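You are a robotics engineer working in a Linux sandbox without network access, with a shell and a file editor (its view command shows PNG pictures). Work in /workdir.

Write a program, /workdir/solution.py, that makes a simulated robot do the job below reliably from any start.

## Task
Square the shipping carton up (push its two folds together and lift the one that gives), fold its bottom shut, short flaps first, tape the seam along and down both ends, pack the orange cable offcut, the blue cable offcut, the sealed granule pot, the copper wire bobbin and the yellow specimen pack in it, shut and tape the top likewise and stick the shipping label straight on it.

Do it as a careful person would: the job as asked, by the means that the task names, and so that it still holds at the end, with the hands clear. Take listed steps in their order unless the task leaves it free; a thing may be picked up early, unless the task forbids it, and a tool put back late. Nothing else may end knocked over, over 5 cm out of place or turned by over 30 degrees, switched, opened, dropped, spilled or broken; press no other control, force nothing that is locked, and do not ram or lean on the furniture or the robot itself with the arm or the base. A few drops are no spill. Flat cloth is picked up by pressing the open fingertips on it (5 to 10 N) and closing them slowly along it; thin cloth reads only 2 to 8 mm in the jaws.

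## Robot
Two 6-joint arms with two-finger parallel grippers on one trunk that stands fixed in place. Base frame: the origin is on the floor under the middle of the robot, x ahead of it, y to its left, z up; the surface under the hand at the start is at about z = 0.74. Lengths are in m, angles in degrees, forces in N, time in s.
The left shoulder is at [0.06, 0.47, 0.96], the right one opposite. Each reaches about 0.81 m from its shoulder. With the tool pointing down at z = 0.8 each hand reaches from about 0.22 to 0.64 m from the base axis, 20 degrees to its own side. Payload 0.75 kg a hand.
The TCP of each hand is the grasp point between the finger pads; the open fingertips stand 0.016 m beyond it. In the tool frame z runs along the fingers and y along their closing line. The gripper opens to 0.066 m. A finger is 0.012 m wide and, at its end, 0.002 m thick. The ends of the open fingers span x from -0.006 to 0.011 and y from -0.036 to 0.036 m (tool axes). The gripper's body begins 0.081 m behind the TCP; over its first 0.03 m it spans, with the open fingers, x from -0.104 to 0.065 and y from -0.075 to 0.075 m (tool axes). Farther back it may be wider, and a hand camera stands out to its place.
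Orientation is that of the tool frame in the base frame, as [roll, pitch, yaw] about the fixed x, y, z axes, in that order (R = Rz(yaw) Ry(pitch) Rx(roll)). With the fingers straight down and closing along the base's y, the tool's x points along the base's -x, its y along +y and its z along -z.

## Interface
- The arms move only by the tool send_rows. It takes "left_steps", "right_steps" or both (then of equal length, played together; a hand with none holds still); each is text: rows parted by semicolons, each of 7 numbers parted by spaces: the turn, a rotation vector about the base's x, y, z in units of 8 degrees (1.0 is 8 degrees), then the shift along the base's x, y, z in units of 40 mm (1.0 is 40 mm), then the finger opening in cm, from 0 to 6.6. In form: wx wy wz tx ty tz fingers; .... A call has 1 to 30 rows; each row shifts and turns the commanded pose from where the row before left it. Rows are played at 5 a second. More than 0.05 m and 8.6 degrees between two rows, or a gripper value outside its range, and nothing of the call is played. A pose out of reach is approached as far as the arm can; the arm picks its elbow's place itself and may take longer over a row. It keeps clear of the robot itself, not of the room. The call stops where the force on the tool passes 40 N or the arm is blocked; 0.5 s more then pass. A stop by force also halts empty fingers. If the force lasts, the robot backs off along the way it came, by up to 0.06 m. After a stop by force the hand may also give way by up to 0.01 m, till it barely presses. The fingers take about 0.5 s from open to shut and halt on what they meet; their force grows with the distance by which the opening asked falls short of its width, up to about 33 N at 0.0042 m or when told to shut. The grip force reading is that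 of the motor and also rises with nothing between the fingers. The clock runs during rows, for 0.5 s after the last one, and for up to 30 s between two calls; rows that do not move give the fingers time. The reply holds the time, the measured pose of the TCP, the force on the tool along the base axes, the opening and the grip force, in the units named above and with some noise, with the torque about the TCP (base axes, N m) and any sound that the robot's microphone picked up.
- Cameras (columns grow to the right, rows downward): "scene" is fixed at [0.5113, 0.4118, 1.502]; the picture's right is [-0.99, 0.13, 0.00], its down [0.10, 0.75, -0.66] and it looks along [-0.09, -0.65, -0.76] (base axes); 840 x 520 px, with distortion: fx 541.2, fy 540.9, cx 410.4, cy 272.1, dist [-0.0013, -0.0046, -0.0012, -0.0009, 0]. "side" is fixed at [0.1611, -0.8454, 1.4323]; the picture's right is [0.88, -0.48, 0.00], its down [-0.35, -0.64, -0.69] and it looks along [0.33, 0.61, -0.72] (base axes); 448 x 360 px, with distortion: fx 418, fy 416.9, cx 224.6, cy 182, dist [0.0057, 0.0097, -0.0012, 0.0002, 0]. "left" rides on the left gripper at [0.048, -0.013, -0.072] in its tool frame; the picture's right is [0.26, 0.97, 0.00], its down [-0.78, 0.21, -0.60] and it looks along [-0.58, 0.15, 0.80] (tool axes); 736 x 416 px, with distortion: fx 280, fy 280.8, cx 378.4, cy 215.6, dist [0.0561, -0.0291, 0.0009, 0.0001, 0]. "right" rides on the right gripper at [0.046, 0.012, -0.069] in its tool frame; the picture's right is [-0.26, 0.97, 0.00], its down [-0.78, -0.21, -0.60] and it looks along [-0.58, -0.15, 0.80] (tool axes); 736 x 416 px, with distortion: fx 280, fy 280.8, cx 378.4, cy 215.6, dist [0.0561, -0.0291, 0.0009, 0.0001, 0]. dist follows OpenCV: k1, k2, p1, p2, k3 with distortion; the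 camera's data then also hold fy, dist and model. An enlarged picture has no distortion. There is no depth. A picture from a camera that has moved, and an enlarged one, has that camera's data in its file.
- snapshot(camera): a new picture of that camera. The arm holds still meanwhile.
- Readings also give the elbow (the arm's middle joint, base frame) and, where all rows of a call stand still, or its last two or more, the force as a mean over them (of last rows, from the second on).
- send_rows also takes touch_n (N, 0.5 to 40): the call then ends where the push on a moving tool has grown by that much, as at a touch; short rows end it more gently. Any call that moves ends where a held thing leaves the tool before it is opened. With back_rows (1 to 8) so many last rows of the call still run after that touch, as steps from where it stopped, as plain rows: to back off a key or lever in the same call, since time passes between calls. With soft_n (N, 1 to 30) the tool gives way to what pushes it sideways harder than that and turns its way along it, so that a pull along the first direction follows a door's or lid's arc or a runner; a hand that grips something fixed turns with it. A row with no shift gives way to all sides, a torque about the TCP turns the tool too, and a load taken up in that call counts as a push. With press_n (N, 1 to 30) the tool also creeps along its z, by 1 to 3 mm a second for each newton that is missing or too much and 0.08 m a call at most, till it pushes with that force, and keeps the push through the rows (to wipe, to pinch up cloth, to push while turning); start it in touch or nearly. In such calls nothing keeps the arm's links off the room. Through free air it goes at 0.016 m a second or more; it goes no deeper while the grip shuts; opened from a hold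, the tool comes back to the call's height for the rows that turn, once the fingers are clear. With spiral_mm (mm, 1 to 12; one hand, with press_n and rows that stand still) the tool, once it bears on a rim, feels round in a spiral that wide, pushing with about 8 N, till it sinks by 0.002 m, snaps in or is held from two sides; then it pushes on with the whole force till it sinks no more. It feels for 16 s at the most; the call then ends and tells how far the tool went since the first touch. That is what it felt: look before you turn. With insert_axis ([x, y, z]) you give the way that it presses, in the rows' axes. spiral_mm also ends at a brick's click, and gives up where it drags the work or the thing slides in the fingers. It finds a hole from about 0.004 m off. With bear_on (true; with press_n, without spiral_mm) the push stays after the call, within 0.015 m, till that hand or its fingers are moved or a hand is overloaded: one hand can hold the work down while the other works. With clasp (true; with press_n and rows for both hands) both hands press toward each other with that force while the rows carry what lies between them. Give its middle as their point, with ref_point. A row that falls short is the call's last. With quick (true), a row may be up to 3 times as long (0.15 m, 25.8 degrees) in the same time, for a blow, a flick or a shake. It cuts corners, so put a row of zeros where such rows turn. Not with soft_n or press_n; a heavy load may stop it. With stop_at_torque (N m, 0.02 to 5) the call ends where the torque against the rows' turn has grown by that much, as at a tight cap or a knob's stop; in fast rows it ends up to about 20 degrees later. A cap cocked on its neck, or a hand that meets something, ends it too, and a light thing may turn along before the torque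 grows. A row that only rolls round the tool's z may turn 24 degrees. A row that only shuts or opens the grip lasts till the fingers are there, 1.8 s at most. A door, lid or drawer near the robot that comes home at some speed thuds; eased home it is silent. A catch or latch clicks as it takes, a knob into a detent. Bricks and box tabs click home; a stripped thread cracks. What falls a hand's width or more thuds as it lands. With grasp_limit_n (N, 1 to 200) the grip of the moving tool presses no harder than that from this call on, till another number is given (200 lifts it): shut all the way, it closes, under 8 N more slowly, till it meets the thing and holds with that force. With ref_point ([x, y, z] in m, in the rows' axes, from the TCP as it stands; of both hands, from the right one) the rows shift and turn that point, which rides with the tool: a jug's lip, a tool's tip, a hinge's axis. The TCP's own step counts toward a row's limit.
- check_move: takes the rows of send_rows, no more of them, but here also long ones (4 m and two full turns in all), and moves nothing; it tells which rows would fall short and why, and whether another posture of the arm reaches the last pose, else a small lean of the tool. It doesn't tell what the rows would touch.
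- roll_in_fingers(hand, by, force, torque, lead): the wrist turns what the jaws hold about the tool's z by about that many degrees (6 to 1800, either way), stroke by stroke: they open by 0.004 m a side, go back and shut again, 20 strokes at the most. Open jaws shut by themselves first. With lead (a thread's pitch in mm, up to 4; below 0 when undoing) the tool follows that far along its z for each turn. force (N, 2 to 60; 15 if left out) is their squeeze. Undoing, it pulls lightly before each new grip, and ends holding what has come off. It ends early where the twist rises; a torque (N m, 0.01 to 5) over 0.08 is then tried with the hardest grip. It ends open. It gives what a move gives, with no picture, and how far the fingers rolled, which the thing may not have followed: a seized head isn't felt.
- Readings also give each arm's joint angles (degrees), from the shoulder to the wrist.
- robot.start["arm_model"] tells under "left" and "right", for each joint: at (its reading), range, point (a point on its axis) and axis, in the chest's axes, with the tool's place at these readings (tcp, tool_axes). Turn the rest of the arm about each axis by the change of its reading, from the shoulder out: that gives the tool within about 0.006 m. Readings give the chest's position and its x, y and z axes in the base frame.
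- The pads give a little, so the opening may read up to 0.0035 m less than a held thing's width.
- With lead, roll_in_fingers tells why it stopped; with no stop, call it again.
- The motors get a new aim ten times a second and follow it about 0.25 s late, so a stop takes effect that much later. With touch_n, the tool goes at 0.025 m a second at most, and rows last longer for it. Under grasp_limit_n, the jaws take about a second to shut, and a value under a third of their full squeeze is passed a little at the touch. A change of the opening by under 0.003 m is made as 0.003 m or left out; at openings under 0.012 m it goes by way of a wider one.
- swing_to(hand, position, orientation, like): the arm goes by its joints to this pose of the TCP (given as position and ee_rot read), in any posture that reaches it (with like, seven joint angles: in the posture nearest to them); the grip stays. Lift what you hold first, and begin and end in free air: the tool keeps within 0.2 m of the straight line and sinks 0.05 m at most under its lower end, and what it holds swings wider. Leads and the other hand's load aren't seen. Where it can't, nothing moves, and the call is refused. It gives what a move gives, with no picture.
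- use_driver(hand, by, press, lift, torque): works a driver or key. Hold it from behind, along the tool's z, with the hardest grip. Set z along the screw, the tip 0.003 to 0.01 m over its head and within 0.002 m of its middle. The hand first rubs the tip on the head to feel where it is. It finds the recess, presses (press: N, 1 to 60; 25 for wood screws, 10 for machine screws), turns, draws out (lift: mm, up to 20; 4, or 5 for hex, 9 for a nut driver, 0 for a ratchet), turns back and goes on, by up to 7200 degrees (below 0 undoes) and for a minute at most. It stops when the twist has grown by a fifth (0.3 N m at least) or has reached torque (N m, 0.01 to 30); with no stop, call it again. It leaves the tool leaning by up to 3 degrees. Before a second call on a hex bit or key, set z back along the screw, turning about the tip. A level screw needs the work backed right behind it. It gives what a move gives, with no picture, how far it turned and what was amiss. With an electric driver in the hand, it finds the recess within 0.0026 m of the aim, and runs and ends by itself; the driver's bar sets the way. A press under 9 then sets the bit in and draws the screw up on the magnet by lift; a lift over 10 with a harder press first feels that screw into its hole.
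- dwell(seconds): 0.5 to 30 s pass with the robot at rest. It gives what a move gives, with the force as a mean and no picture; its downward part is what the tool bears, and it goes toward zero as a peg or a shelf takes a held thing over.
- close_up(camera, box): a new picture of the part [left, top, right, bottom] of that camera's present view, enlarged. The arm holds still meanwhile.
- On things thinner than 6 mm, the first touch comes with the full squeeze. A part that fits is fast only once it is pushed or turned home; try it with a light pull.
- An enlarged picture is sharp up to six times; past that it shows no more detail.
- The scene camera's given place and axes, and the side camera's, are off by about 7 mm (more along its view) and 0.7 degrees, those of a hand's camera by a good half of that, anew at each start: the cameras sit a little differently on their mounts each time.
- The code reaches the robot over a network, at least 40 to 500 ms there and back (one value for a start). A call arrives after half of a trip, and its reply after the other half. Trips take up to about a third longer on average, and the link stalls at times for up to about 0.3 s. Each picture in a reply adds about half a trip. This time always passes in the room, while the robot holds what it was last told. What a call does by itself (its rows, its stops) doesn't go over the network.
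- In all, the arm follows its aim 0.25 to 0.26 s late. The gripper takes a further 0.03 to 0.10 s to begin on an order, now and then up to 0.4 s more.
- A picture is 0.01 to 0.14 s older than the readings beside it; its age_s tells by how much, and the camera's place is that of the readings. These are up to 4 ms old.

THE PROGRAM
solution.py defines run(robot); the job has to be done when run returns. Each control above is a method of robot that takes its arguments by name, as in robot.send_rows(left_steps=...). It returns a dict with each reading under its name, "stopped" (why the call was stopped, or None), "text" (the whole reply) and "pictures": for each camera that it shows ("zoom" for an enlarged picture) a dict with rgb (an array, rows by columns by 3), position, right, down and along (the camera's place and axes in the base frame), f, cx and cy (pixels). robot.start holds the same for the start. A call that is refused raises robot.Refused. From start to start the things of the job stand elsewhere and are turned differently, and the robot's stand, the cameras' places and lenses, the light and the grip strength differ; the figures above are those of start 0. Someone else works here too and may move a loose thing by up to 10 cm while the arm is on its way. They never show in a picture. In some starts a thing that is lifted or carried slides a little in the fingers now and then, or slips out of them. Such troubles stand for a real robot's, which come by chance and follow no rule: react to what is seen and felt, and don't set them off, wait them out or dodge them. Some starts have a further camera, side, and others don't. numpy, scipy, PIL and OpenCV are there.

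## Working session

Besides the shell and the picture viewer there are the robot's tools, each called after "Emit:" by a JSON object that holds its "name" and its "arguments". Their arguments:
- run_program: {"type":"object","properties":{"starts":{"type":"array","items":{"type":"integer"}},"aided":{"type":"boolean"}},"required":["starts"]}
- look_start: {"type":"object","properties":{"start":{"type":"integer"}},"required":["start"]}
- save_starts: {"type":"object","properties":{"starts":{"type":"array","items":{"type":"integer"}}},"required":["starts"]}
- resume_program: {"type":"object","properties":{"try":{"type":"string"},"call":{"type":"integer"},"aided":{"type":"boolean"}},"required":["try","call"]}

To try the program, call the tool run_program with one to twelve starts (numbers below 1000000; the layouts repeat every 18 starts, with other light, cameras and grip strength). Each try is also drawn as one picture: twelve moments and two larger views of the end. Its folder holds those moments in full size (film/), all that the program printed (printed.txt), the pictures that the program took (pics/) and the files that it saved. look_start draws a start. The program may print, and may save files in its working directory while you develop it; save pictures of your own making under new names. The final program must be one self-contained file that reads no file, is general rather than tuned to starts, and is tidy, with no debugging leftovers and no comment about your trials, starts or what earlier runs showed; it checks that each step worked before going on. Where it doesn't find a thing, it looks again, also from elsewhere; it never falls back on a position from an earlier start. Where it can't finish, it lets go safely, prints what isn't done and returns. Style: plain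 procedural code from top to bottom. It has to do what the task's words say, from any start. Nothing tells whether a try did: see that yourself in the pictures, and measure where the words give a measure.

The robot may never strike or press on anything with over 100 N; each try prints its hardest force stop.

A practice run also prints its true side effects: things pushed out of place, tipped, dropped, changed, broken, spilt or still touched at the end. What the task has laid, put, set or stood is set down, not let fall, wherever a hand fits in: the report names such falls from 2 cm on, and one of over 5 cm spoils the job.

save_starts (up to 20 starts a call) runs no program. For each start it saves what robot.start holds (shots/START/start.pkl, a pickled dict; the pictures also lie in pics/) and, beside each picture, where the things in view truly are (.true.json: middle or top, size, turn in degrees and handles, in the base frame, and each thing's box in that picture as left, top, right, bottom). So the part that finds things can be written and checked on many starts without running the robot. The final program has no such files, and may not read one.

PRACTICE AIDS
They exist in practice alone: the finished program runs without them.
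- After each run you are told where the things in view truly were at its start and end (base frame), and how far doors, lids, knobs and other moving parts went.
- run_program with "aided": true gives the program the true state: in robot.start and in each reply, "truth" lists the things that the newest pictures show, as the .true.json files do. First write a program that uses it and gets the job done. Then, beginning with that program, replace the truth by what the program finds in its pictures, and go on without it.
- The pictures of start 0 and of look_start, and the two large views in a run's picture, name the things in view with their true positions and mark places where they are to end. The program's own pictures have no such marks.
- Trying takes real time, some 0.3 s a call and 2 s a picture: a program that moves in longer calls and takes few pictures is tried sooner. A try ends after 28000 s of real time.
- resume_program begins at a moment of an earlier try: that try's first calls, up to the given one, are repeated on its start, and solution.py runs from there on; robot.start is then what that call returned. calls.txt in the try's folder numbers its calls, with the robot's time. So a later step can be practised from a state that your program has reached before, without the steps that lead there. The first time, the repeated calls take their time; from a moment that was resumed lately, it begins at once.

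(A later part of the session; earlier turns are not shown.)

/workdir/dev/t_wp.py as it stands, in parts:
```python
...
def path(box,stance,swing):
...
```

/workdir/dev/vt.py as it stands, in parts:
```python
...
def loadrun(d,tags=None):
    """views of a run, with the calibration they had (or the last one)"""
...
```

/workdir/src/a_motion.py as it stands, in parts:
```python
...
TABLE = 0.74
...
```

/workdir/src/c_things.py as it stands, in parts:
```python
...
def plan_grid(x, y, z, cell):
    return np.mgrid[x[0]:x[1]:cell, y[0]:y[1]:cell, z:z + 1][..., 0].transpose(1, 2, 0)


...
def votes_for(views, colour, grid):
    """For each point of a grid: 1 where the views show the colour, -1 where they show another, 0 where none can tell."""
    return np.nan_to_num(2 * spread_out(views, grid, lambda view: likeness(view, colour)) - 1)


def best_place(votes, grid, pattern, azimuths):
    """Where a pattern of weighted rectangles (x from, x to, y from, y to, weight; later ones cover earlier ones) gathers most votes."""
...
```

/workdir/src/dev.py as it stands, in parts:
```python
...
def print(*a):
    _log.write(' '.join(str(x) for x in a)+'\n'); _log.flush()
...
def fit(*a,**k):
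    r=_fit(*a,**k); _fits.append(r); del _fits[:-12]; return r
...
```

```bash
cd /workdir && cat src/f_*.py src/g_*.py
```

```text
# ---------------------------------------------------------------- moving the items

TIPS_ABOVE_FOOT = {ORANGE: 0.003, BLUE: 0.003, POT: 0.018, BOBBIN: 0.012, PACK: 0.009}
ANY_TILT = range(-40, 41, 10)


def item_gap(name):
    return min(OPEN, ITEMS[name][2] + 0.016)


def hold_on(name, place, R):
    """The TCP pose that holds an item at its place with this orientation."""
    tips = TIPS_ABOVE_FOOT[name] + item_gap(name) / 2 * abs(R[2, 1]) + 0.008 * abs(R[2, 0])
    middle = at_height(place, TABLE + max(tips + 0.008, ITEMS[name][3] / 2))
    return tip_at(middle + R[:, 2] * (TABLE + tips - middle[2]) / R[2, 2], R)[:2]


def usable(hand, name, p, R, cloud):
    return reaches(hand, p, R) and reaches(hand, p - 0.07 * R[:, 2], R) and room(p, R, item_gap(name), cloud) > 0.005


def holds(hand, name, place, cloud, tilts=ANY_TILT):
    """The orientations in which a hand can take an item at a place, the most upright first."""
    _, length, width, _ = ITEMS[name]
    out = azimuth(at_height(place, 0) - SHOULDER[hand])
    azimuths = out + np.arange(0, 360, 20) if length == width else (place[2], place[2] + 180)
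    leans = (0, -10, 10, -20, 20) if "cable" in name else (0, -8, 8) if name == PACK else (0,)
    ways = sorted(product(azimuths, tilts, leans), key=lambda w: abs(w[1]) + 1.5 * abs(w[2]) + abs(wrap(w[0] - out)) / 20)
    for az, tilt, lean in ways:
        R = rot(heading(az), lean) @ tool(az, tilt)
        if usable(hand, name, *hold_on(name, place, R), cloud):
            yield R


def plan_move(hand, name, spots):
    """An orientation to take an item in, and the first of the spots (x, y, azimuth) where it can be set down from that hold."""
    place, cloud = S["at"][name], obstacles(name)
    for R in islice(holds(hand, name, place, cloud), 30):
        for spot in spots():
            if usable(hand, name, *hold_on(name, spot, rot(Z, spot[2] - place[2]) @ R), cloud):
                return R, spot
    return None, None


def has(hand, name):
    return abs(opening(hand) - ITEMS[name][2] + 0.002) < 0.008


def let_go(hand, gap=OPEN, away=None):
    """Open the fingers and draw them back, or some other way."""
    S["load"].pop(hand, None)
    grip(hand, gap)
    move(hand, shifted(hand, -0.05 * S["aim"][hand][1][:, 2] + 0.02 * Z if away is None else away), step=0.02)


def take(hand, name, R):
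    """Look at an item once more, grip it and lift it a little; true if it is in the fingers."""
    was = S["at"][name]
    eye = raised(hand, at_height(was, TABLE + 0.02) - 0.13 * R[:, 2] + 0.04 * R[:, 0], R, 0.89)
    if not seek(name, [look_from(hand, *eye)], was):
        search(name)
    now = S["at"][name]
    now[2] = was[2] if name in (POT, BOBBIN) else was[2] + wrap(now[2] - was[2], 180)
    p, R = hold_on(name, now, rot(Z, now[2] - was[2]) @ R)
    above = p - 0.045 * R[:, 2]
    if np.linalg.norm((now - was) * [1, 1, 0.001]) > 0.012 or travel(**{hand: (above, R, item_gap(name))}):
        return False
    settle(**{hand: (above, R)})
    touch(hand, p - above, 12)
    if pose(hand)[0][2] < p[2] + 0.008:
        grip(hand, 0)
        p, R = pose(hand)
        if has(hand, name) and not move(hand, shifted(hand, Z * 0.03), step=0.012) and has(hand, name):
            S["load"][hand] = (S["clouds"].pop(name) - p) @ R
            S["held"] = (at_height(now, TABLE + ITEMS[name][3] / 2) - p) @ R
            return True
    let_go(hand, item_gap(name))
    return False


def holding_at(name, spot, R, floor):
    """The TCP position at which the held item stands on a spot."""
    return at_height(spot, floor + ITEMS[name][3] / 2) - R @ S["held"]


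def set_down(hand, name, spot, R):
    """Carry the item that the hand holds to a spot on the table and set it down there; true if it got there."""
    p = holding_at(name, spot, R, TABLE)
    if not travel(**{hand: (p + Z * 0.03, R)}) and has(hand, name):
        settle(**{hand: (p + Z * 0.03, R)})
        touch(hand, -Z * 0.033, 12)
    there = has(hand, name) and np.linalg.norm(pose(hand)[0] - p) < 0.018
    if has(hand, name) and not there:
        touch(hand, -Z * 0.25, 12)
    let_go(hand, item_gap(name))
    note(name, spot)
    return there


def move_item(hand, name, spots):
    """Move an item to one of the spots. False if this hand finds no way to."""
    for _ in range(7):
        R, spot = plan_move(hand, name, spots)
        if R is None:
            return False
        turn = spot[2] - S["at"][name][2]
        if take(hand, name, R):
            if set_down(hand, name, spot, rot(Z, turn) @ R):
                return True
            search(name)
    raise Failed("the %s could not be moved" % name)


def free_spots(name, wanted, y_range, also=lambda spot: True):
    """A function that lists the free places on the table for an item, nearest to the wanted one first."""
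    def spots():
        tree, az = cKDTree(obstacles(name)[:, :2]), S["at"][name][2]
        grid = plan_grid((S["edge"] + 0.03, 0.6), y_range, 0, 0.02).reshape(-1, 3)[:, :2]
        found, foot = 0, filled(item_corners(name) * [1, 1, 0], 0.02)
        for x, y in grid[np.argsort(np.linalg.norm(grid - wanted, axis=1))]:
            for turn in (0, 30, -30, 60, -60, 90, -90, 120, -120, 150, -150, 180):
                points = frame(x, y, az + turn)(foot)[:, :2]
                inside = (points.min(0) > (S["edge"] + 0.025, y_range[0])).all() and points[:, 1].max() < y_range[1]
                if inside and tree.query(points)[0].min() > 0.032 and also((x, y, az + turn)):
                    yield A([x, y, az + turn])
                    found += 1
            if found > 60:
                return
    return spots


def press_on(hand, name, gap, points):
    """The most upright orientation in which a hand's fingertips can press on a thing at all these points, or None."""
    cloud = obstacles(name)
    for tilt, turn in product(range(0, 56, 5), (0, -15, -30, 15)):
        R = tool(azimuth(points[0] - SHOULDER[hand]) + turn, tilt)
        if margin([(hand, tip_at(p, R, gap)) for p in points], cloud) > 0.01:
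            return R
    return None


def give(hand, p):
    """How far a hand's command has to lie below a surface at p for each newton of push."""
    return 0.005 * np.linalg.norm((p - SHOULDER[hand])[:2]) ** 2


def draw_near(hand, name):
    """Draw an item that a hand cannot grip toward its shoulder, under the fingertips."""
    top = at_height(S["at"][name], TABLE + ITEMS[name][3] + 0.004)
    ways = [0.07 * heading(azimuth(SHOULDER[hand] - top) + turn) for turn in (0, 20, -20, 40, -40, 70, -70)]
    way = max(ways, key=lambda d: min(0.02, *(apart(S["clouds"][name] + k * d, obstacles(name)) for k in (0.5, 1))))
    R = press_on(hand, name, 0.015, [top, top + way])
    if R is None or travel(**{hand: tip_at(top + Z * 0.025, R, 0.015)}):
        raise Failed("the %s is out of reach" % name)
    settle(**{hand: tip_at(top + Z * 0.025, R)})
    move(hand, *(tip_at(p - Z * 4 * give(hand, p), R) for p in (top, top + way)), step=0.006)
    move(hand, shifted(hand, Z * 0.06), step=0.02)
    note(name, S["at"][name] + way)


def hand_over(name, giver, taker, tilts=ANY_TILT):
    """Put an item where both hands reach it."""
    for _ in range(3):
        cloud = obstacles(name)
        spots = free_spots(name, (0.3, 0), (-0.1, 0.2), lambda spot: any(R is not None for R in holds(taker, name, spot, cloud, tilts)))
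        if move_item(giver, name, spots):
            return travel(**{giver: REST[giver]})
        draw_near(giver, name)
    raise Failed("the %s is out of reach" % name)


def on_table():
    return [name for name in ITEMS if name not in S["packed"]]


def check_items():
    """See whether the items still lie where they did."""
    views = [look_from("left", (0.27, y, 1.12), tool(0)) for y in (0.1, 0.24)]
    for name in [name for name in on_table() if not seek(name, views, S["at"][name])]:
        if not seek(name, [look_from("left", *vantage("left", around(S["at"][name], 0.1), slope=65))], S["at"][name]):
            search(name)


def clear_table(y_from):
    """Put the items that lie to the right of y_from, where the carton will be handled, farther left."""
    for _ in range(4):
        check_items()
        in_the_way = sorted((name for name in on_table() if (S["clouds"][name][:, :2] < (0.58, y_from)).all(1).any()), key=lambda name: -S["at"][name][1])
        if not in_the_way:
            return
        for name in in_the_way:
            if not move_item("left", name, free_spots(name, (0.38, 0.3), (y_from + 0.02, S["side"] - 0.03))):
                travel(left=REST["left"])
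                hand_over(name, "right", "left")
    raise Failed("there is no room for the carton")


# ---------------------------------------------------------------- the carton

HALF_LENGTH, HALF_WIDTH, HALF_HEIGHT, FLAP = 0.1235, 0.0885, 0.0505, 0.085
MIDDLE = {"lying": TABLE + HALF_WIDTH, "bottom up": TABLE + 0.136, "upright": TABLE + 0.0555}
# S["box"] holds x, y, the azimuth of its length, how far its walls are out of square, and how far its upper flaps are folded in:
# the short ones ahead and behind, the long ones on the left and on the right


def carton_parts(box, stance):
    """The corners of the carton's body and of its flaps."""
    x, y, az, skew = box[:4]
    along, across = X * HALF_LENGTH, heading(90 + skew) * HALF_WIDTH
    parts = [A([a * along + b * across + c * Z * HALF_HEIGHT for a, b, c in product((1, -1), repeat=3)])]
    for up, angles in ((Z, box[4:]), (-Z, [0] * 4 * (stance != "upright"))):
        for (out, side), angle in zip(((along, across), (-along, across), (across, along), (-across, along)), angles):
            tip = FLAP * (up * cos(angle) - unit(out) * sin(angle))
            parts.append(A([out + up * (HALF_HEIGHT + 0.002 * sin(angle)) + k * tip + j * (side - 0.003 * unit(side)) for k in (0, 1) for j in (1, -1)]))
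    return [frame(x, y, az, MIDDLE[stance])(part @ rot(X, 90 * (stance == "lying")).T) for part in parts]


def note_carton(box, stance=None):
    S["box"], S["stance"] = A(box, float), stance or S["stance"]
    body, *flaps = carton_parts(S["box"], S["stance"])
    faces = [body[[0, 1, 2, 3]], body[[4, 5, 6, 7]], body[[0, 1, 4, 5]], body[[2, 3, 6, 7]], *flaps]
    S["clouds"]["carton"] = np.concatenate([np.linspace(np.linspace(a, b, 16), np.linspace(c, d, 16), 16).reshape(-1, 3) for a, b, c, d in faces])
    S["clouds"].pop("flat", None)


def carton_axes():
    """The carton's middle on the floor, its azimuth, and the directions along it and across it."""
    x, y, az = S["box"][:3]
    return A([x, y, 0]), az, heading(az), heading(az + 90)


def best_fit(views, shape, guess, spread):
    """Fit a shape near a guess and, unless its outline agrees well, from other places up to 0.1 m off. None if none agrees."""
    best = (0.55, None)
    for dx, dy in sorted(product((0, 0.07, -0.07), repeat=2), key=np.linalg.norm):
        x, _, agree = fit(views, shape, guess + np.r_[dx, dy, np.zeros(len(guess) - 2)], spread, (36, 24, 16, 10, 6, 4, 3))
        best = max(best, (agree[:, 0].sum() / max(60, agree[:, 1].sum()), x), key=lambda tried: tried[0])
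        if best[0] > 0.75:
            break
    return best[1]


def sees_carton(hands=HANDS, loose=15):
    """Look at the carton and note its pose and how its flaps stand; they may be as many degrees from their noted angles as loose says."""
    def shape(x):
        """Its seeming size is fitted too, since the cameras' distance is not known exactly."""
        middle = at_height(x, MIDDLE[S["stance"]])
        return [("card", [middle + (part - middle) * x[8] for part in carton_parts(x[:8], S["stance"])])]

    spread = [0.03, 0.03, 10, 0.3 if S["stance"] == "upright" else 6, *[loose] * 4, 0.015]
    for turn, slope in ((0, 50), (25, 60), (-25, 40)):
        travel(**{h: vantage(h, S["clouds"]["carton"], {"left": -75, "right": 80}[h] + turn, slope) for h in hands})
        box = best_fit([look(h) for h in hands], shape, np.r_[S["box"], 0.98], spread)
        if box is not None:
            note_carton(box[:8])
            return True
    return False


def see_carton(hands=HANDS, loose=15):
    if not sees_carton(hands, loose):
        raise Failed("the carton was not found")


def see_flat():
    for turn, slope in ((0, 62), (25, 50), (-25, 70)):
        views = [look_from("right", *vantage("right", S["clouds"]["flat"], 20 + turn, slope))]
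        flat = best_fit(views, flat_shape, S["at"]["flat"], (0.03, 0.03, 10))
        if flat is not None:
            return note("flat", flat)
    raise Failed("the flat carton was not found")


# ---------------------------------------------------------------- holding it between both hands

STEEP_TILT, LOW_TILT, SPLAY = 40, 80, 30
OFF_MIDDLE = 0.023  # how far from the middle of its walls' height the carton is clasped to be turned over
SQUEEZE, CLASP_GAP = 0.006, 0.042  # how far into its wall each hand is sent at first, and how far its fingers are apart
LIGHT, FIRM = 0.01, 0.018  # how far the two hands together are to stay behind their aims, to slide the carton and to lift it
CLASP_FORCE = 15  # but they push no harder than this


def clasp_on(point, az, tilt, spin, clear=-SQUEEZE):
    """Waypoints that put the open fingertips of both hands at the carton's end walls, on either side of a point."""
    poses = {}
    for hand, inward, R in (("left", heading(az), tool(az, tilt, -spin)), ("right", -heading(az), tool(az + 180, max(tilt, LOW_TILT), spin))):
        poses[hand] = tip_at(point - inward * (HALF_LENGTH + clear), R, CLASP_GAP)
    return poses


def together(poses, **options):
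    """Play a list of waypoints for both hands."""
    return go(**{h: [both[h] for both in poses] for h in HANDS}, **options)


def carry(keys, firmness):
    """Clasp the carton at the first of some poses, each given as for clasp_on, carry it through the others and let go."""
    if travel(**clasp_on(*keys[0], 0.022)):
        raise Failed("the hands could not get to the carton's ends")
    settle(**clasp_on(*keys[0], 0.022))
    squeeze = SQUEEZE
    together([clasp_on(*keys[0])], step=0.005, hold=1)
    legs = [np.linspace(a, b, int(np.abs((b - a) / [0.012, 0.012, 0.012, 3, 4, 6]).max()) + 2)[1:] for a, b in zip(*[[np.r_[key] for key in keys[k:]] for k in (0, 1)])]
    path = np.concatenate([[np.r_[keys[0]]] * 2, *legs])
    for way in np.split(path, [1, 2, 3, *range(5, len(path) - 1, 6)]):
        behind = (lag("right") - lag("left")) @ heading(way[0][3])
        push = S["reply"]["right_contact_force"] @ heading(way[0][3])
        squeeze = np.clip(squeeze + min((firmness - behind) / 2.5, (CLASP_FORCE - push) / 5000), 0.002, firmness)
        for h in HANDS:
            straighten(h)
        if together([clasp_on(k[:3], *k[3:], -squeeze) for k in way]):
            drop = min(fingertips(h)[2] for h in HANDS) - keys[-1][0][2]
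            go(**{h: [shifted(h, -Z * drop)] for h in HANDS}, step=0.008)
            break
    apart_by = unit(at_height(fingertips("left") - fingertips("right"), 0)) * (squeeze + 0.025)
    go(left=[shifted("left", apart_by)], right=[shifted("right", -apart_by)], step=0.006)
    for h in HANDS:
        rebase(h)
```

```bash
cd /workdir && cat src/h_*.py src/i_*.py
```

```text
# ---------------------------------------------------------------- squaring the carton up

FOLD, SHORT_WALL = 0.2055, 0.17  # from the flat carton's middle to its folds; from a fold to the next crease
LAST_PUSH = 0.05  # how far the left hand pushes its fold on, to bring the walls past the upright
GYRATION = 0.125  # of the flat carton, on the table
LYING_CLASP, FLIP_HEIGHT = TABLE + 0.13, TABLE + 0.23


def knife(p, az, tilt, gap, finger=1):
    """The waypoint with one finger above the other and the lower one's tip at p, or with finger -1 the upper one's."""
    R = max((tool(az, tilt, roll) for roll in (90, -90)), key=lambda R: -R[0, 0])
    return tip_at(p + R[:, 1] * np.sign(R[2, 1]) * finger * (gap / 2 + 0.001), R, gap)


def at_folds(flat, z):
    """Waypoints that put the shut left hand before the left fold, and the right hand's upper fingertip before the raised right one."""
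    middle, e = at_height(flat, z), heading(flat[2])
    return {"left": knife(middle - e * (FOLD + 0.014), flat[2], 33, 0), "right": knife(middle + e * (FOLD + 0.023), flat[2] + 180, 35, 0.013)}


def pushing(flat):
    """The left hand's waypoint when it has pushed its fold on."""
    return knife(at_height(flat, TABLE + 0.005) + heading(flat[2]) * (LAST_PUSH + 0.002 - FOLD), flat[2], 45, 0)


def tube_of(flat):
    """The carton that a flat one opens into."""
    return np.r_[flat[:2] - heading(flat[2])[:2] * (SHORT_WALL / 2 - LAST_PUSH), flat[2], np.zeros(5)]


def squaring_place():
    """The place for the flat carton that leaves most room for opening it, when it leans over its left fold, and for turning it over."""
    cloud = obstacles("flat", *ITEMS)

    def worth(flat):
        point = at_height(tube_of(flat), LYING_CLASP)
        poses = [*at_folds(flat, TABLE).items(), ("left", pushing(flat)), *clasp_on(point, flat[2], 90, 90, 0.025).items(),
                 *clasp_on(at_height(point, FLIP_HEIGHT), flat[2], 90, 180).items()]
        along, across, up = ((cloud - at_height(flat, TABLE)) @ rot(Z, flat[2])).T
        beside = np.max([np.abs(across) - 0.137, along - FOLD, 0.7 * (-FOLD - np.clip(up - LAST_PUSH, 0, 0.08) - along)], 0).min()
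        least = min(beside, flat[0] - S["edge"] - 0.035, margin(poses, cloud), 0.025)
        return least - 0.03 * np.linalg.norm((flat - [0.35, -0.3, -90]) * [1, 1, 0.004])

    return max(map(A, product(np.arange(0.32, 0.42, 0.01), np.arange(-0.38, -0.14, 0.01), range(-99, -77, 3))), key=worth)


def drag_plan(flat, goal):
    """Where on the flat carton to press, in which orientation, and to which pose to draw it next.

    Drawn at a point beside the line of its middle it turns; a turn may so need a longer way than the goal asks for."""
    cloud = obstacles("flat", "platform")
    for share, turn, extra, ahead in product((1, 0.7, 0.4), (1, 0.5, 0), (0, 0.03, -0.03, 0.06, -0.06, 0.1), (0.03, 0, 0.07, -0.03)):
        step = (goal - flat) * [share, share, turn] + Y * extra
        way = np.linalg.norm(step[:2]) + 1e-6
        spot = A([ahead, -GYRATION ** 2 * np.radians(step[2]) / way, 0.0125]) @ rot(Z, azimuth(step) - flat[2] - step[2] / 2).T
        if (np.abs(spot[:2]) < (0.15, 0.09)).all() and apart(frame(*flat + step)(filled(FLAT, 0.02)), cloud) > 0.01:
            R = press_on("right", "flat", OPEN, [frame(*at)(spot) for at in (flat, flat + step)])
            if R is not None:
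                return spot, R, flat + step
    raise Failed("there is no room to draw the flat carton")


def drag_flat(goal):
    """Slide the flat carton to its place under the fingertips."""
    for tries in range(8):
        see_flat()
        flat = S["at"]["flat"]
        if np.linalg.norm((flat - goal) * [1, 1, 0.0025]) < 0.008 + 0.003 * tries:
            return
        spot, R, target = drag_plan(flat, goal)
        way = [tip_at(frame(*at)(spot) - Z * 7 * give("right", frame(*at)(spot)), rot(Z, at[2] - (flat[2] + target[2]) / 2) @ R, OPEN) for at in (flat, target)]
        travel(right=(at_height(way[0][0], TABLE + 0.055), *way[0][1:]))
        move("right", *way, step=0.008, turn=2)
        move("right", shifted("right", at_height(-lag("right"), 0)), step=0.004)
        move("right", shifted("right", Z * 0.06), step=0.02)
        note("flat", target)
    raise Failed("the flat carton could not be drawn to where both hands reach it")


def open_flat():
    """Push the folds together and lift the right one, over and past the upright, since the creases spring back."""
    flat = S["at"]["flat"]
    e = heading(flat[2])
    travel(**at_folds(flat, TABLE + 0.025))
    settle(**at_folds(flat, TABLE + 0.025))
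    together([at_folds(flat, TABLE - 0.002)], step=0.006)
    eased = Z * (lag("right")[2] - 0.0012)
    jammed = go(left=[shifted("left", e * 0.002), shifted("left", e * 0.013 - Z * 0.001)],
                right=[shifted("right", eased), shifted("right", eased - e * 0.027)], step=0.004)
    (start, R), hinge = pose("right"), at_height(flat, TABLE + 0.007) + e * (FOLD - SHORT_WALL + LAST_PUSH + 0.026)
    depth = 10 * give("right", hinge)

    def swing(w):
        return e * cos(w) + Z * sin(w)

    def lifting(w, gap=0.013):
        return start + SHORT_WALL * (swing(w) - swing(2)) - 0.006 * swing(w) + R[:, 1] * np.sign(R[2, 1]) * (gap - 0.013) / 2, None, gap

    def on_top(first, last, depth):
        """The upper fingertip presses on the top wall, so that the carton cannot slide away; the lower one lies behind the fold."""
        return [knife(hinge + SHORT_WALL * swing(w) - 0.026 * e - depth * Z, flat[2] + 180, 13, 0.032, -1)
                for w in np.linspace(first, last, int(abs(last - first) / 2) + 1)]

    if (jammed or move("right", *map(lifting, range(4, 73, 2)), *(lifting(72, gap) for gap in (0.019, 0.025, 0.032)), hold=2)
            or go(left=[pushing(flat)], right=on_top(100, 100, depth), step=0.004, turn=1.5, hold=2)):
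        move("right", (start + e * 0.04 + Z * 0.025, R, OPEN), step=0.008)
        return False
    depth += np.clip(depth - lag("right")[2], -0.005, 0.006)
    move("right", *on_top(100, 100, depth), hold=2)
    move("left", shifted("left", -e * 0.06 + Z * 0.04), shifted("left", -e * 0.16 + Z * 0.13), step=0.025)
    move("right", *on_top(100, 134, depth))
    wait(25)
    move("right", *on_top(134, 94, depth - 0.007))
    move("right", shifted("right", Z * 0.04 + e * 0.03), step=0.006)
    note_carton(tube_of(flat), "lying")
    if sees_carton(loose=2):
        return True
    del S["clouds"]["carton"]
    note("flat", flat)
    return False


# ---------------------------------------------------------------- turning it over and moving it

def work_place():
    """Where the carton is folded and taped. It is turned away from a near leaflet, the more so when it stands low."""
    near = np.clip((0.6 - S["at"].get("leaflet", [1])[0]) / 0.1, 0, 1.1) * (1 if S["stance"] == "upright" else 0.62)
    return A([np.clip(S["edge"] + 0.115, 0.35, 0.385), -0.17, -47]) - near * A([0.032, 0.038, 13])


def standing_place(y, keys):
    """A place near y for the carton to stand squarely before the robot, with room for the hands at the clasps that keys gives for it."""
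    cloud = obstacles("carton", *ITEMS)

    def worth(place):
        body = filled(carton_parts(np.r_[place, np.zeros(5)], "upright")[0], 0.03)
        hands = margin([pair for key in keys(place) for pair in clasp_on(*key, 0.015).items()], cloud)
        return min(hands, apart(body, cloud), place[0] - S["edge"] - 0.06, 0.025) - 0.05 * np.linalg.norm(place[:2] - [work_place()[0], y])

    return max((A([x, y + dy, -90]) for x in np.arange(0.3, 0.4, 0.015) for dy in np.arange(-0.08, 0.11, 0.02)), key=worth)


def stand_bottom_up():
    """Clasp the lying carton and turn its bottom flaps up."""
    rise = LYING_CLASP - MIDDLE["lying"]

    def standing(place):
        return [(at_height(place, z) + X * rise, -90, 90, 180) for z in (FLIP_HEIGHT, MIDDLE["bottom up"] + OFF_MIDDLE - 0.002)]

    for _ in range(3):
        (centre, az, e, n), lying = carton_axes(), S["box"]
        place, point = standing_place(-0.17, standing), at_height(centre, LYING_CLASP) - e * rise * sin(lying[3]) - n * OFF_MIDDLE
        carry([(point, az, 90, 90), *((at_height(point, FLIP_HEIGHT), az, 90, spin) for spin in (90, 180)), *standing(place)], FIRM)
        note_carton(np.r_[place, lying[3], 0, 0, 0, 0], "bottom up")
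        if sees_carton(loose=3):
            return
        note_carton(lying, "lying")
        see_carton(loose=2)
    raise Failed("the carton could not be stood on its top flaps")


def flap_grips(box, splay, gap, lift=0):
    """Waypoints that put both hands' fingers astride the upper short flaps, with these bent outward by splay."""
    grips = {}
    for hand, side in (("left", -1), ("right", 1)):
        out = side * heading(box[2] + box[3])
        hinge = at_height(box, carton_top() - 0.006 + lift) + side * heading(box[2]) * (HALF_LENGTH - 0.002)
        R = max((tool(azimuth(-out), SPLAY, roll) for roll in (90, -90)), key=lambda R: -R[0, 0])
        grips[hand] = tip_at(hinge + 0.06 * (Z * cos(splay[hand]) + out * sin(splay[hand])), R, gap)
    return grips


def carry_to(place):
    """Lift the standing carton by its short flaps and set it down at another place, with its walls square."""
    for _ in range(4):
        box, goal, splayed = S["box"][:4], np.r_[place, 0], {h: SPLAY for h in HANDS}
        now = {"left": -S["box"][5], "right": -S["box"][4]}
        travel(**flap_grips(box, now, OPEN, 0.05))
        settle(**flap_grips(box, now, OPEN, 0.05))
        together([flap_grips(box, now, OPEN), flap_grips(box, splayed, 0.04), flap_grips(box, splayed, 0)], step=0.008, hold=4)
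        way = [flap_grips(box + (goal - box) * k, splayed, 0, 0.02) for k in np.linspace(0, 1, 9)]
        together([*way, flap_grips(goal, splayed, 0, -0.001)], step=0.008, turn=3, hold=1)
        together([flap_grips(goal, splayed, 0.06)] * 3 + [flap_grips(goal, splayed, 0.06, 0.06)], step=0.015)
        note_carton(np.r_[goal, -SPLAY / 2, -SPLAY / 2, S["box"][6:]])
        see_carton(loose=10)
        if np.linalg.norm((S["box"][:4] - goal) * [1, 1, 0.003, 0.004]) < 0.022:
            return
    raise Failed("the carton could not be put in place")


def slide_to(place, within=0.022):
    """Clasp the standing carton by its end walls and slide it to another place."""
    for _ in range(4):
        if np.linalg.norm((S["box"][:3] - place) * [1, 1, 0.003]) < within:
            return
        carry([(at_height(at, MIDDLE[S["stance"]]), at[2], STEEP_TILT, 0) for at in (S["box"], place)], LIGHT)
        note_carton(np.r_[place, S["box"][3:]])
        see_carton(loose=3)


def stand_upright():
    """Slide the carton round until it stands squarely before the robot, clasp it and turn its taped bottom down."""
    def turning(place):
        high, start, end = [at_height(place, z) for z in (FLIP_HEIGHT - 0.01, MIDDLE["bottom up"] - OFF_MIDDLE, MIDDLE["upright"] + OFF_MIDDLE - 0.002)]
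        return [(start, place[2], LOW_TILT, 180), (high, place[2], 90, 180), (high, place[2], 90, 0), (end, place[2], LOW_TILT, 0)]

    for _ in range(3):
        place = standing_place(-0.22, turning)
        clear_table(place[1] + 0.31)
        slide_to(place)
        before = S["box"]
        carry(turning(before), FIRM)
        note_carton(np.r_[before[:3], np.zeros(5)], "upright")
        if sees_carton(loose=5) and is_taped_below():
            return
        note_carton(before, "bottom up")
        if not (sees_carton(loose=3) and is_taped()):
            break
    raise Failed("the carton could not be stood on its taped bottom")


# ---------------------------------------------------------------- the flaps

def carton_top():
    return MIDDLE[S["stance"]] + HALF_HEIGHT + 0.003


def bend_pair(out, hinge, facing, angles, seconds):
    """Bend two opposite flaps at once, hold them so that the creases take it, and ease them back. False if they jam on the way.

    The right hand takes the flap that lies toward out. Hinge is the hinges' distance from the middle and their depth below the top;
    facing gives a hand's orientation at a fold angle; angles are those to begin at, to bend to and to come back to."""
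    middle, ways = at_height(S["box"], carton_top() - hinge[1]), {"left": -out, "right": out}
    first, last, back = angles

    def on_flaps(t):
        return {h: tip_at(middle + way * hinge[0] + rot(np.cross(way, Z), t) @ (0.064 * Z + 0.004 * way), facing(h, t), 0) for h, way in ways.items()}

    def bend(a, b):
        return together([on_flaps(t) for t in np.linspace(a, b, int(abs(b - a) / 6) + 2)])

    if travel(**{h: (p + Z * 0.05, R, gap) for h, (p, R, gap) in on_flaps(first).items()}):
        return False
    together([on_flaps(first)], step=0.015)
    for a, b in zip(*[np.linspace(first, last, 9)[k:] for k in (0, 1)]):
        jammed = bend(a, b) or sum(lag(h) @ way for h, way in ways.items()) > 0.042
        if jammed:
            break
    else:
        wait(seconds)
    bend(b, first if jammed else back)
    go(**{h: [shifted(h, way * 0.02), shifted(h, way * 0.03 + Z * 0.08)] for h, way in ways.items()})
    return not jammed


def fold_short_flaps():
    """They spring back by two fifths, so they are bent far into the carton; the long flaps would jam on them else."""
    _, az, e, _ = carton_axes()

    def facing(hand, t):
        return tool(az, np.interp(t, (90, 140), (36, 23))) if hand == "left" else tool(az + 180, 18)

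    bend_pair(e, (0.12, 0.006), facing, (min(S["box"][4:6]) - 22, 147, 70), 30)
    note_carton(np.r_[S["box"][:4], 88, 88, S["box"][6:]])
    see_carton()
    return min(S["box"][4:6]) > 70


def fold_long_flaps():
    _, az, _, n = carton_axes()

    def facing(hand, _):
        return tool(-85, 48) if hand == "left" else tool(az + 127, 40)

    folded = bend_pair(-n, (0.0865, 0.002), facing, (min(S["box"][6:]) - 28, 98, 35), 5)
    note_carton(np.r_[S["box"][:6], [53 if folded else 8] * 2])
    see_carton()
    return min(S["box"][6:]) > 40


def shut_flaps():
    for _ in range(4):
        slide_to(work_place(), 0.04)
        if fold_short_flaps() and fold_long_flaps():
            return
    raise Failed("the flaps could not be folded shut")
```

```bash
cd /workdir && cat src/j_*.py src/k_*.py src/l_*.py src/z_*.py
```

```text
# ---------------------------------------------------------------- the tape gun

GUN_GRIP, GUN_TILT = 0.052, 25  # where on its handle it is taken, and at what tilt
GUN_SWINGS = (47, 38, 28, 57)  # how far it may swing down in the fingers when it is lifted
SWINGING_GRIP = 15  # a grip so light that it swings as far as it can, which keeps the wrist bent all along the seam
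FIRST_LEAN, LAST_LEAN = 61, -67  # of the gun on the two end walls


def gun_in_hand(x):
    """The gun's origin and axes in the tool frame, from how far it has swung and twisted, and slid along its three axes."""
    G = rot(Z, 180) @ rot(Y, x[0]) @ DOWN @ rot(Z, x[1])
    return A([0.002, 0, -0.009]) - G @ (A([GUN_GRIP - 0.004, 0, 0]) + x[2:5]), G


def note_gun(x):
    S["gun"] = A(x, float)
    origin, G = gun_in_hand(S["gun"])
    S["load"]["right"] = origin + np.concatenate([filled(part, 0.025) for part in (HANDLE, ROLL, NOSE)]) @ G.T


def roller_at(p, forward, lean):
    """The waypoint that puts the gun's roller at p, its nose leaning that far from straight down toward the way it goes."""
    origin, G = gun_in_hand(S["gun"])
    nose, roll = forward * sin(lean) - Z * cos(lean), -forward * cos(lean) - Z * sin(lean)
    R = np.stack([nose, roll, np.cross(nose, roll)], 1) @ G.T
    return p - R @ (origin + G @ ROLLER), R


def gun_grip(place, tilt, spare):
    """The pose that grips the lying gun; a little askew where the wrist would else have less than that leeway there and just above."""
    p = at_height(frame(*place)(X * GUN_GRIP), TABLE + 0.021)
    return p, max((tool(place[2] + turn, tilt, 180) for turn in (0, 3, -3, 6, -6, 9, -9)),
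                  key=lambda R: min(spare, *(leeway("right", p + Z * up, R) for up in (0, 0.02, 0.04, 0.07))))


def has_gun():
    return "right" in S["load"] and 0.015 < opening("right") < 0.027


def take_gun():
    for _ in range(4):
        S["load"].pop("right", None)
        note(GUN, S["at"][GUN])
        if not seek(GUN, [look_from("right", *vantage("right", S["clouds"][GUN], S["at"][GUN][2], 70))]):
            search(GUN)
        S.setdefault("gun home", S["at"][GUN])
        p, R = gun_grip(S["at"][GUN], GUN_TILT, 0.004)
        travel(right=(p - 0.05 * R[:, 2], R, 0.045))
        settle(right=(p - 0.05 * R[:, 2], R))
        if not touch("right", 0.05 * R[:, 2], 12):
            grip("right", 0, hold=6, grasp_limit_n=SWINGING_GRIP)
            move("right", shifted("right", Z * 0.1, R @ rot(Y, 10)), step=0.006, turn=1)
            move("right", shifted("right", Z * 0.08), step=0.012, hold=2)
            grip("right", 0, grasp_limit_n=200)
            note_gun([GUN_SWINGS[0], 0, 0, 0, 0])
            if has_gun():
                return S["clouds"].pop(GUN)
        let_go("right", 0.045)
    raise Failed("the tape gun could not be taken")


def put_gun_down(place):
    """Nose first, so that it swings level in the fingers as it comes down. If it has slipped out, it is fetched again."""
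    for _ in range(3):
        if not has_gun():
            take_gun()
        p, R = gun_grip(place, np.clip(S["gun"][0] - 3, 20, 33), 0.014)
        travel(right=(p + Z * 0.1, R))
        if has_gun():
            if move("right", (p + Z * 0.002,), step=0.006, hold=2):
                move("right", (p + Z * 0.002, R), step=0.003, turn=1)
            let_go("right", 0.045)
            return note(GUN, place)
    raise Failed("the tape gun could not be put down")


def sees_gun():
    """Hold the gun over the seam and measure, looking along the seam, how it hangs in the fingers."""
    centre, az, e, _ = carton_axes()
    travel(right=roller_at(at_height(centre, carton_top() + 0.1) + e * 0.03, -e, 0))

    def shape(x):
        (p, R), (origin, G) = pose("right"), gun_in_hand(x)
        return [("tape", [p + (origin + part @ G.T) @ R.T for part in (ROLL, BAND)])]

    whole = pose("right")[0] + S["load"]["right"] @ pose("right")[1].T
    for turn, slope in ((0, 15), (15, 30), (-15, 25)):
        view = look_from("left", *vantage("left", whole, az + turn, slope))
        fits = [fit([view], shape, (swing, 0, 0, 0, 0), (8, 0.7, 0.006, 0.002, 0.008), (30, 20, 12, 8, 5, 3)) for swing in GUN_SWINGS]
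        x, _, agree = max(fits, key=lambda tried: tried[2][0, 0])
        if has_gun() and agree[0, 0] > max(14, 0.25 * agree[0, 1]):
            note_gun(x)
            return True
    return False


def tape_seam():
    """Run the tape up the far end, along the seam and down the near end, while the left hand holds the flaps and the carton."""
    centre, az, e, n = carton_axes()
    top, wall = at_height(centre, carton_top()), HALF_LENGTH + ROLLER_RADIUS

    def roller(along, up, lean, press=0, aside=0):
        """A waypoint for the roller; press is in newtons, downward."""
        p = top + e * along + Z * up + n * aside
        return roller_at(p - press * give("right", p) * (1.3 * Z + 0.3 * n), -e, lean)

    def roll(*points, step=0.004, aside=0):
        move("right", *(roller(*point, aside=aside) for point in points), step=step, turn=3, hold=1)

    def holding(along, press):
        return top + e * along - Z * (0.002 + press * give("left", top + e * along))

    def hold_down(R, gap):
        travel(left=tip_at(top + Z * 0.075, R, gap))
        move("left", tip_at(holding(0, 15), R), step=0.006, hold=1)

    def tape_wall(side, lean, ups, asides):
        """Push the roller on an end wall, deeper and farther aside until the tape is heard to unroll, and roll it through these heights."""
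        for aside, depth in product(asides, (-0.004, 0.008, 0.013, 0.018, 0.023)):
            S["heard"] = ""
            roll((side * (wall - depth), ups[0], lean), step=0.003, aside=aside)
            if "rip" in S["heard"]:
                break
        roll(*((side * (wall - max(depth, 0.004) - 0.005), up, lean) for up in ups[1:]), step=0.003, aside=aside)

    travel(right=roller(wall + 0.02, -0.04, FIRST_LEAN))
    settle(right=roller(wall + 0.02, -0.04, FIRST_LEAN))
    hold_down(tool(az, 48), OPEN)
    tape_wall(1, FIRST_LEAN, (-0.038, -0.042, 0.02), (0, -0.011, 0.011))
    move("left", tip_at(holding(-0.07, 11), tool(az, 48)), step=0.008)
    roll((wall, 0.04, 50), (0.104, 0.035, 0), step=0.008)
    settle(right=roller(0.104, 0.035, 0))
    roll((0.104, ROLLER_RADIUS, 0, 14))
    roll((0.04, ROLLER_RADIUS, 0, 14))
    move("left", shifted("left", Z * 0.07), shifted("left", Z * 0.1 + n * 0.16))
    roll((-0.04, ROLLER_RADIUS, 0, 14), (-0.118, ROLLER_RADIUS, -5, 14))
    roll((-0.125, 0.03, -10), (-wall - 0.014, 0.015, LAST_LEAN), step=0.008)
    hold_down(tool(-90, 48), 0)
    roll((-wall - 0.014, -0.016, LAST_LEAN))
    tape_wall(-1, LAST_LEAN, (-0.016, -0.045), (0.005, 0.016, -0.006))
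    roll((-wall - 0.03, -0.04, -50), (-wall - 0.04, 0.08, -25), step=0.008)
    move("left", shifted("left", Z * 0.07), shifted("left", Z * 0.1 + n * 0.16))
    note_carton(np.r_[S["box"][:4], 90, 90, 90, 90])


def shows_tape(hand, *lines):
    """Look from a hand's end of the carton whether tape, which is of a stronger colour than the card beside it, lies all along these lines."""
    _, az, _, n = carton_axes()
    view, shares = look_from(hand, *vantage(hand, np.concatenate(lines), az + 180 * (hand == "right"), 35)), []
    for line in lines:
        pixels = project(view, line + np.multiply.outer((0, 0.05, -0.05), n)[:, None])
        middle, *beside = sample(np.float32(view["strength"]), pixels)
        shares.append(np.mean((middle > np.median(beside) + 0.15) | ~in_sight(view, pixels)[0]))
    return min(shares) > 0.9


def is_taped():
    centre, _, e, _ = carton_axes()
    top = at_height(centre, carton_top() - 0.004)
    return all(shows_tape(hand, np.linspace(top, top + out * 0.112, 12), top + out * HALF_LENGTH - np.outer(np.linspace(0.014, 0.034, 5), Z))
               for hand, out in (("left", -e), ("right", e)))


def is_taped_below():
    centre, _, e, _ = carton_axes()
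    return any(shows_tape(hand, centre + out * HALF_LENGTH + np.outer(TABLE + np.linspace(0.018, 0.034, 5), Z)) for hand, out in (("left", -e), ("right", e)))


def tape_up():
    for _ in range(4):
        slide_to(work_place(), 0.04)
        take_gun()
        if sees_gun():
            tape_seam()
        put_gun_down(S["gun home"])
        see_carton(loose=20)
        if is_taped():
            return
    raise Failed("the tape does not lie all along the seam and down both ends")


# ---------------------------------------------------------------- packing

FLOOR = TABLE + 0.006
# where each item goes: along the carton, across it and above its floor, and the hand's tilt and lean;
# the two tall ones stand on each other in the middle, clear of the short flaps
PACKING = {ORANGE: (-0.024, 0.047, 0, 0, 23), BLUE: (-0.024, -0.047, 0, 0, -23), POT: (0.002, 0, -0.003, 0, 0),
           BOBBIN: (0.002, 0, 0.037, 0, 0), PACK: (-0.071, 0, 0, -13, 0)}


def way_in(name, aside):
    """Waypoints over the carton, just above its flaps, between them, and with the held item in its place; the hand enters in the middle."""
    centre, az, e, n = carton_axes()
    along, across, up, tilt, lean = PACKING[name]
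    entering, placing = tool(az, 1.5 * tilt), rot(e, lean) @ tool(az, tilt)
    p = holding_at(name, centre + e * along + n * aside, entering, FLOOR)
    end = holding_at(name, centre + e * along + n * across, placing, FLOOR + up)
    return (p + Z * 0.21, entering), (p + Z * (0.135 + up / 2), entering), (p + Z * (0.055 + up / 3), entering), (end + Z * 0.014, placing)


def put_in(name):
    """Lower the item that the right hand holds into the carton and let go; true if it got there."""
    for aside in (0, -0.006, 0.006, -0.012, 0.012):
        travel(right=way_in(name, aside)[0])
        see_carton(["left"], 5)
        over, above, between, low = way_in(name, aside)
        if not has("right", name):
            break
        move("right", over, above, step=0.015)
        settle(right=above)
        for point in (between, low):
            move("right", point, step=0.008, turn=3)
            if pose("right")[0][2] > point[0][2] + 0.009:
                break
        else:
            touch("right", -Z * 0.015, 12)
            there = has("right", name)
            let_go("right", item_gap(name), Z * 0.045)
            move("right", above, over, step=0.02)
            return there
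        move("right", between, over, step=0.02)
    if has("right", name):
        raise Failed("the %s would not go into the carton" % name)
    let_go("right", OPEN, Z * 0.02)
    return False


def pack(name):
    """The left hand passes an item to the right one, which reaches into the carton."""
    tilts = [PACKING[name][3]]
    for _ in range(8):
        R = next(holds("right", name, S["at"][name], obstacles(name), tilts), None)
        if R is None:
            travel(right=REST["right"])
            hand_over(name, "left", "right", tilts)
            continue
        travel(left=REST["left"])
        if take("right", name, R):
            if put_in(name):
                return S["packed"].append(name)
            search(name)
    raise Failed("the %s could not be packed" % name)


# ---------------------------------------------------------------- the label

PINCH, LABEL_TILT = A([-0.045, 0.016, 0]), 82  # where on its free end it is pinched, from the side
BESIDE_SEAM = 0.041


def pinching(place, z, way, gap):
    """The waypoint at which the left hand pinches a label at this place and height; way is the hand's turn against it, and its roll."""
    return tip_at(frame(*place, z)(PINCH), tool(place[2] + way[0], LABEL_TILT, way[1]), gap)


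def label_place():
    centre, az, e, n = carton_axes()
    return np.r_[(centre - 0.02 * e + BESIDE_SEAM * n)[:2], az]


def held_label(x, way):
    """The three parts of the pinched label in the tool frame, from how far it has slid and turned there, and how far it droops."""
    p, R, _ = pinching(np.zeros(3), 0, way, 0)
    level = R.T @ tool(way[0], 90, way[1])
    corner, parts = frame(*x[:3], 0)(-X * LABEL[0] / 2 - PINCH), []
    for droop in (0, x[3], x[3] + x[4]):
        piece = block((0, LABEL[0] / 3), (-LABEL[1] / 2, LABEL[1] / 2), (0,)) @ (rot(Z, x[2]) @ rot(Y, droop)).T + corner
        corner = piece[2:].mean(0)
        parts.append(piece @ R @ level + TIP * Z)
    return parts


def take_label():
    """Pinch the label's free end, peel it off the feeder and hold it over the carton. Gives the way it is held and how it lies in the fingers."""
    for _ in range(4):
        travel(right=REST["right"])
        if not seek("label", [look_from("left", *vantage("left", S["clouds"]["label"], None, 60))]):
            search("label")
        place, goal, cloud = S["at"]["label"], label_place(), obstacles("label")
        way = max(product((-55, -45, -63, -35), (90, -90)), key=lambda way: min(0.012, margin(
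            [("left", pinching(at, z, way, 0.024)) for at, z in ((place, LABEL[2]), (goal, carton_top() + 0.03))], cloud)))
        p, R, gap = pinching(place, LABEL[2] + 0.002, way, 0.024)
        if travel(left=(p - 0.04 * R[:, 2], R, gap)):
            continue
        settle(left=(p - 0.04 * R[:, 2], R))
        move("left", (p,), step=0.008, hold=1)
        grip("left", 0, hold=4)
        move("left", *((p + Z * up - heading(place[2]) * back,) for up, back in ((0.012, 0.003), (0.027, 0.011), (0.047, 0.03), (0.1, 0.05))), step=0.006)
        hanging = A([0, 0, 0, 30, 15])
        S["load"]["left"] = np.concatenate(held_label(hanging, way))
        travel(left=pinching(goal, carton_top() + 0.075, way, 0))
        p, R = pose("left")
        for turn, slope in ((0, 70), (-40, 60), (30, 55)):
            view = look_from("right", *vantage("right", p + S["load"]["left"] @ R.T, goal[2] + 150 + turn, slope))
            x, _, agree = fit([view], lambda x: [("white", [p + part @ R.T for part in held_label(x, way)])], hanging, (0.006, 0.006, 8, 10, 10), (24, 16, 10, 6, 4, 3))
            if agree[0, 0] > max(20, 0.45 * agree[0, 1]):
                return way, x
        del S["load"]["left"]
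        if not seek("label", [look_from("right", *vantage("right", S["clouds"]["label"], None, 60))]):
            return way, hanging
    raise Failed("the label could not be peeled off the feeder")


def stick_label():
    """Lay the label beside the seam, far end first, and press it down all over."""
    way, held = take_label()
    goal, top, e = label_place(), carton_top() - 0.004, heading(S["box"][2])
    hand_at = np.r_[(frame(*goal)(PINCH) - rot(Z, goal[2] - held[2]) @ (PINCH + np.r_[held[:2], 0]))[:2], goal[2] - held[2]]

    def lowered(along, up, gap=0):
        return pinching(hand_at + along * e, top + up, way, gap)

    def pressing(along, press, gap=0.052):
        p = at_height(goal, top) + along * e
        return tip_at(p + Z * (-press * give("right", p) if press else 0.014), tool(goal[2] + 180, 20), gap)

    def dab(*alongs, gap=0.052):
        move("right", *(pressing(along, press, gap) for along in alongs for press in (0, 9, 9, 9, 0)), step=0.007)

    settle(left=lowered(0.018, 0.075)[:2])
    move("left", lowered(0.016, 0.05), lowered(0.008, 0.033), lowered(0, 0.015), step=0.004, hold=1)
    p, R, gap = pressing(0.044, 0)
    travel(right=(p + Z * 0.04, R, gap))
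    dab(0.044, 0.028)
    move("right", pressing(0.006, 0), pressing(0.006, 9), step=0.007, hold=2)
    move("left", lowered(0, 0.02, 0.012), hold=3)
    move("left", shifted("left", -0.05 * S["aim"]["left"][1][:, 2]), step=0.005)
    let_go("left")
    dab(0.006, -0.012, -0.03, -0.046)
    dab(-0.046, -0.02, 0.01, 0.04, gap=0.02)
    move("right", shifted("right", Z * 0.08))


def check_label():
    see_carton(loose=1)
    goal, top = label_place(), carton_top() - 0.004
    sheet = block(*A(LABEL[:2])[:, None] * [-0.5, 0.5], (0,))
    for hand, az in (("right", 80), ("left", -75), ("right", 40)):
        view = look_from(hand, *vantage(hand, frame(*goal, top)(sheet), az, 65))
        place = refine([view], lambda x: [("white", [frame(*x, top)(sheet)])], goal)
        if place is not None and abs(place[2] - goal[2]) < 6:
            return
    raise Failed("the label does not lie straight on the carton")


# ---------------------------------------------------------------- the job

def square_up():
    for _ in range(5):
        goal = squaring_place()
        if margin(at_folds(goal, TABLE).items(), S["clouds"][GUN]) < 0.009:
            take_gun()
            put_gun_down(A([S["gun home"][0], S["gun home"][1] - 0.15, 10]))
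            goal = squaring_place()
        clear_table(max(0.03, goal[1] + FOLD + 0.14))
        drag_flat(goal)
        if open_flat():
            return
    raise Failed("the carton would not open")


def turn_bottom_up():
    stand_bottom_up()
    carry_to(work_place())


def pack_all():
    for name in ITEMS:
        pack(name)


def shut_top():
    carry_to(work_place())
    shut_flaps()


def label_carton():
    stick_label()
    check_label()


def clear_hands():
    """Put down what a hand still holds, and take both hands away."""
    if has_gun() and GUN not in S["clouds"]:
        put_gun_down(S["gun home"])
    for hand, name in product(HANDS, on_table()):
        if hand in S["load"] and name not in S["clouds"]:
            spot = next(free_spots(name, S["at"][name][:2], (-0.45, S["side"] - 0.03))(), S["at"][name])
            set_down(hand, name, spot, S["aim"][hand][1])
    for hand in HANDS:
        travel(**{hand: REST[hand]})


def run(robot):
    begin(robot)
    steps = [("find the things", survey), ("square the carton up", square_up), ("turn it bottom up", turn_bottom_up),
             ("fold its bottom shut", shut_flaps), ("tape its bottom", tape_up), ("stand it upright", stand_upright),
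             ("pack the five things", pack_all), ("fold its top shut", shut_top), ("tape its top", tape_up), ("label it", label_carton)]
    for done, (_, step) in enumerate(steps):
        try:
            step()
        except (Failed, robot.Refused) as trouble:
            print("Stopped, since %s. Not done: %s." % (trouble, ", ".join(what for what, _ in steps[done:])))
            break
    else:
        print("The carton is packed, taped and labelled.")
    try:
        clear_hands()
    except robot.Refused as trouble:
        print("The hands could not be taken away: %s" % trouble)
```

```bash
cd /workdir && cat > dev/t_gun2.py <<'EOF'
exec(open('/workdir/dev/vt.py').read())
import collections
def fg(views,close):
    grid = plan_grid((0.15, 0.8), (-0.9, -0.3), TABLE + 0.048, 0.004)
    pattern = [(-0.07, 0.08, -0.03, 0.03, -0.2), (-0.058, 0.07, -0.011, 0.011, 0.4), (0.1, 0.16, -0.004, 0.056, 0.4)]
    v=votes_for(views, "red", grid)
    if close>1: v=cv2.morphologyEx(v, cv2.MORPH_CLOSE, np.ones((close,close)))
    rough, score = best_place(v, grid, pattern, range(-60, 61, 3))
    x, _, agree = fit(views, gun_shape, rough, (0.015, 0.015, 10), (14, 8, 5, 3))
    return rough,score,x,agree.sum(0)
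for d in sys.argv[1:]:
    V=loadrun(d)
    print(d,collections.Counter(v['tag'] for v in V))
    for v in V:
        if v['camera']=='right' and ('gun' in v['tag'] or 'search' in v['tag']) and 'tape gun' in v['truth']:
            t=v['truth']['tape gun']
            print(os.path.basename(v['file']),v['tag'],[(c,)+tuple(np.round(q,3).tolist() for q in fg([v],c)[1:]) for c in (1,7)])
EOF
python3 dev/t_gun2.py 099_start66 2>&1 | cut -c1-260
```

```text
099_start66 Counter({'sees_carton': 34, 'search': 25, 'take': 13, 'survey': 12, 'shows_tape': 7, 'touch': 2, 'see_flat': 2, 'see_gun': 2, 'take_label': 2, 'inside': 1})
```

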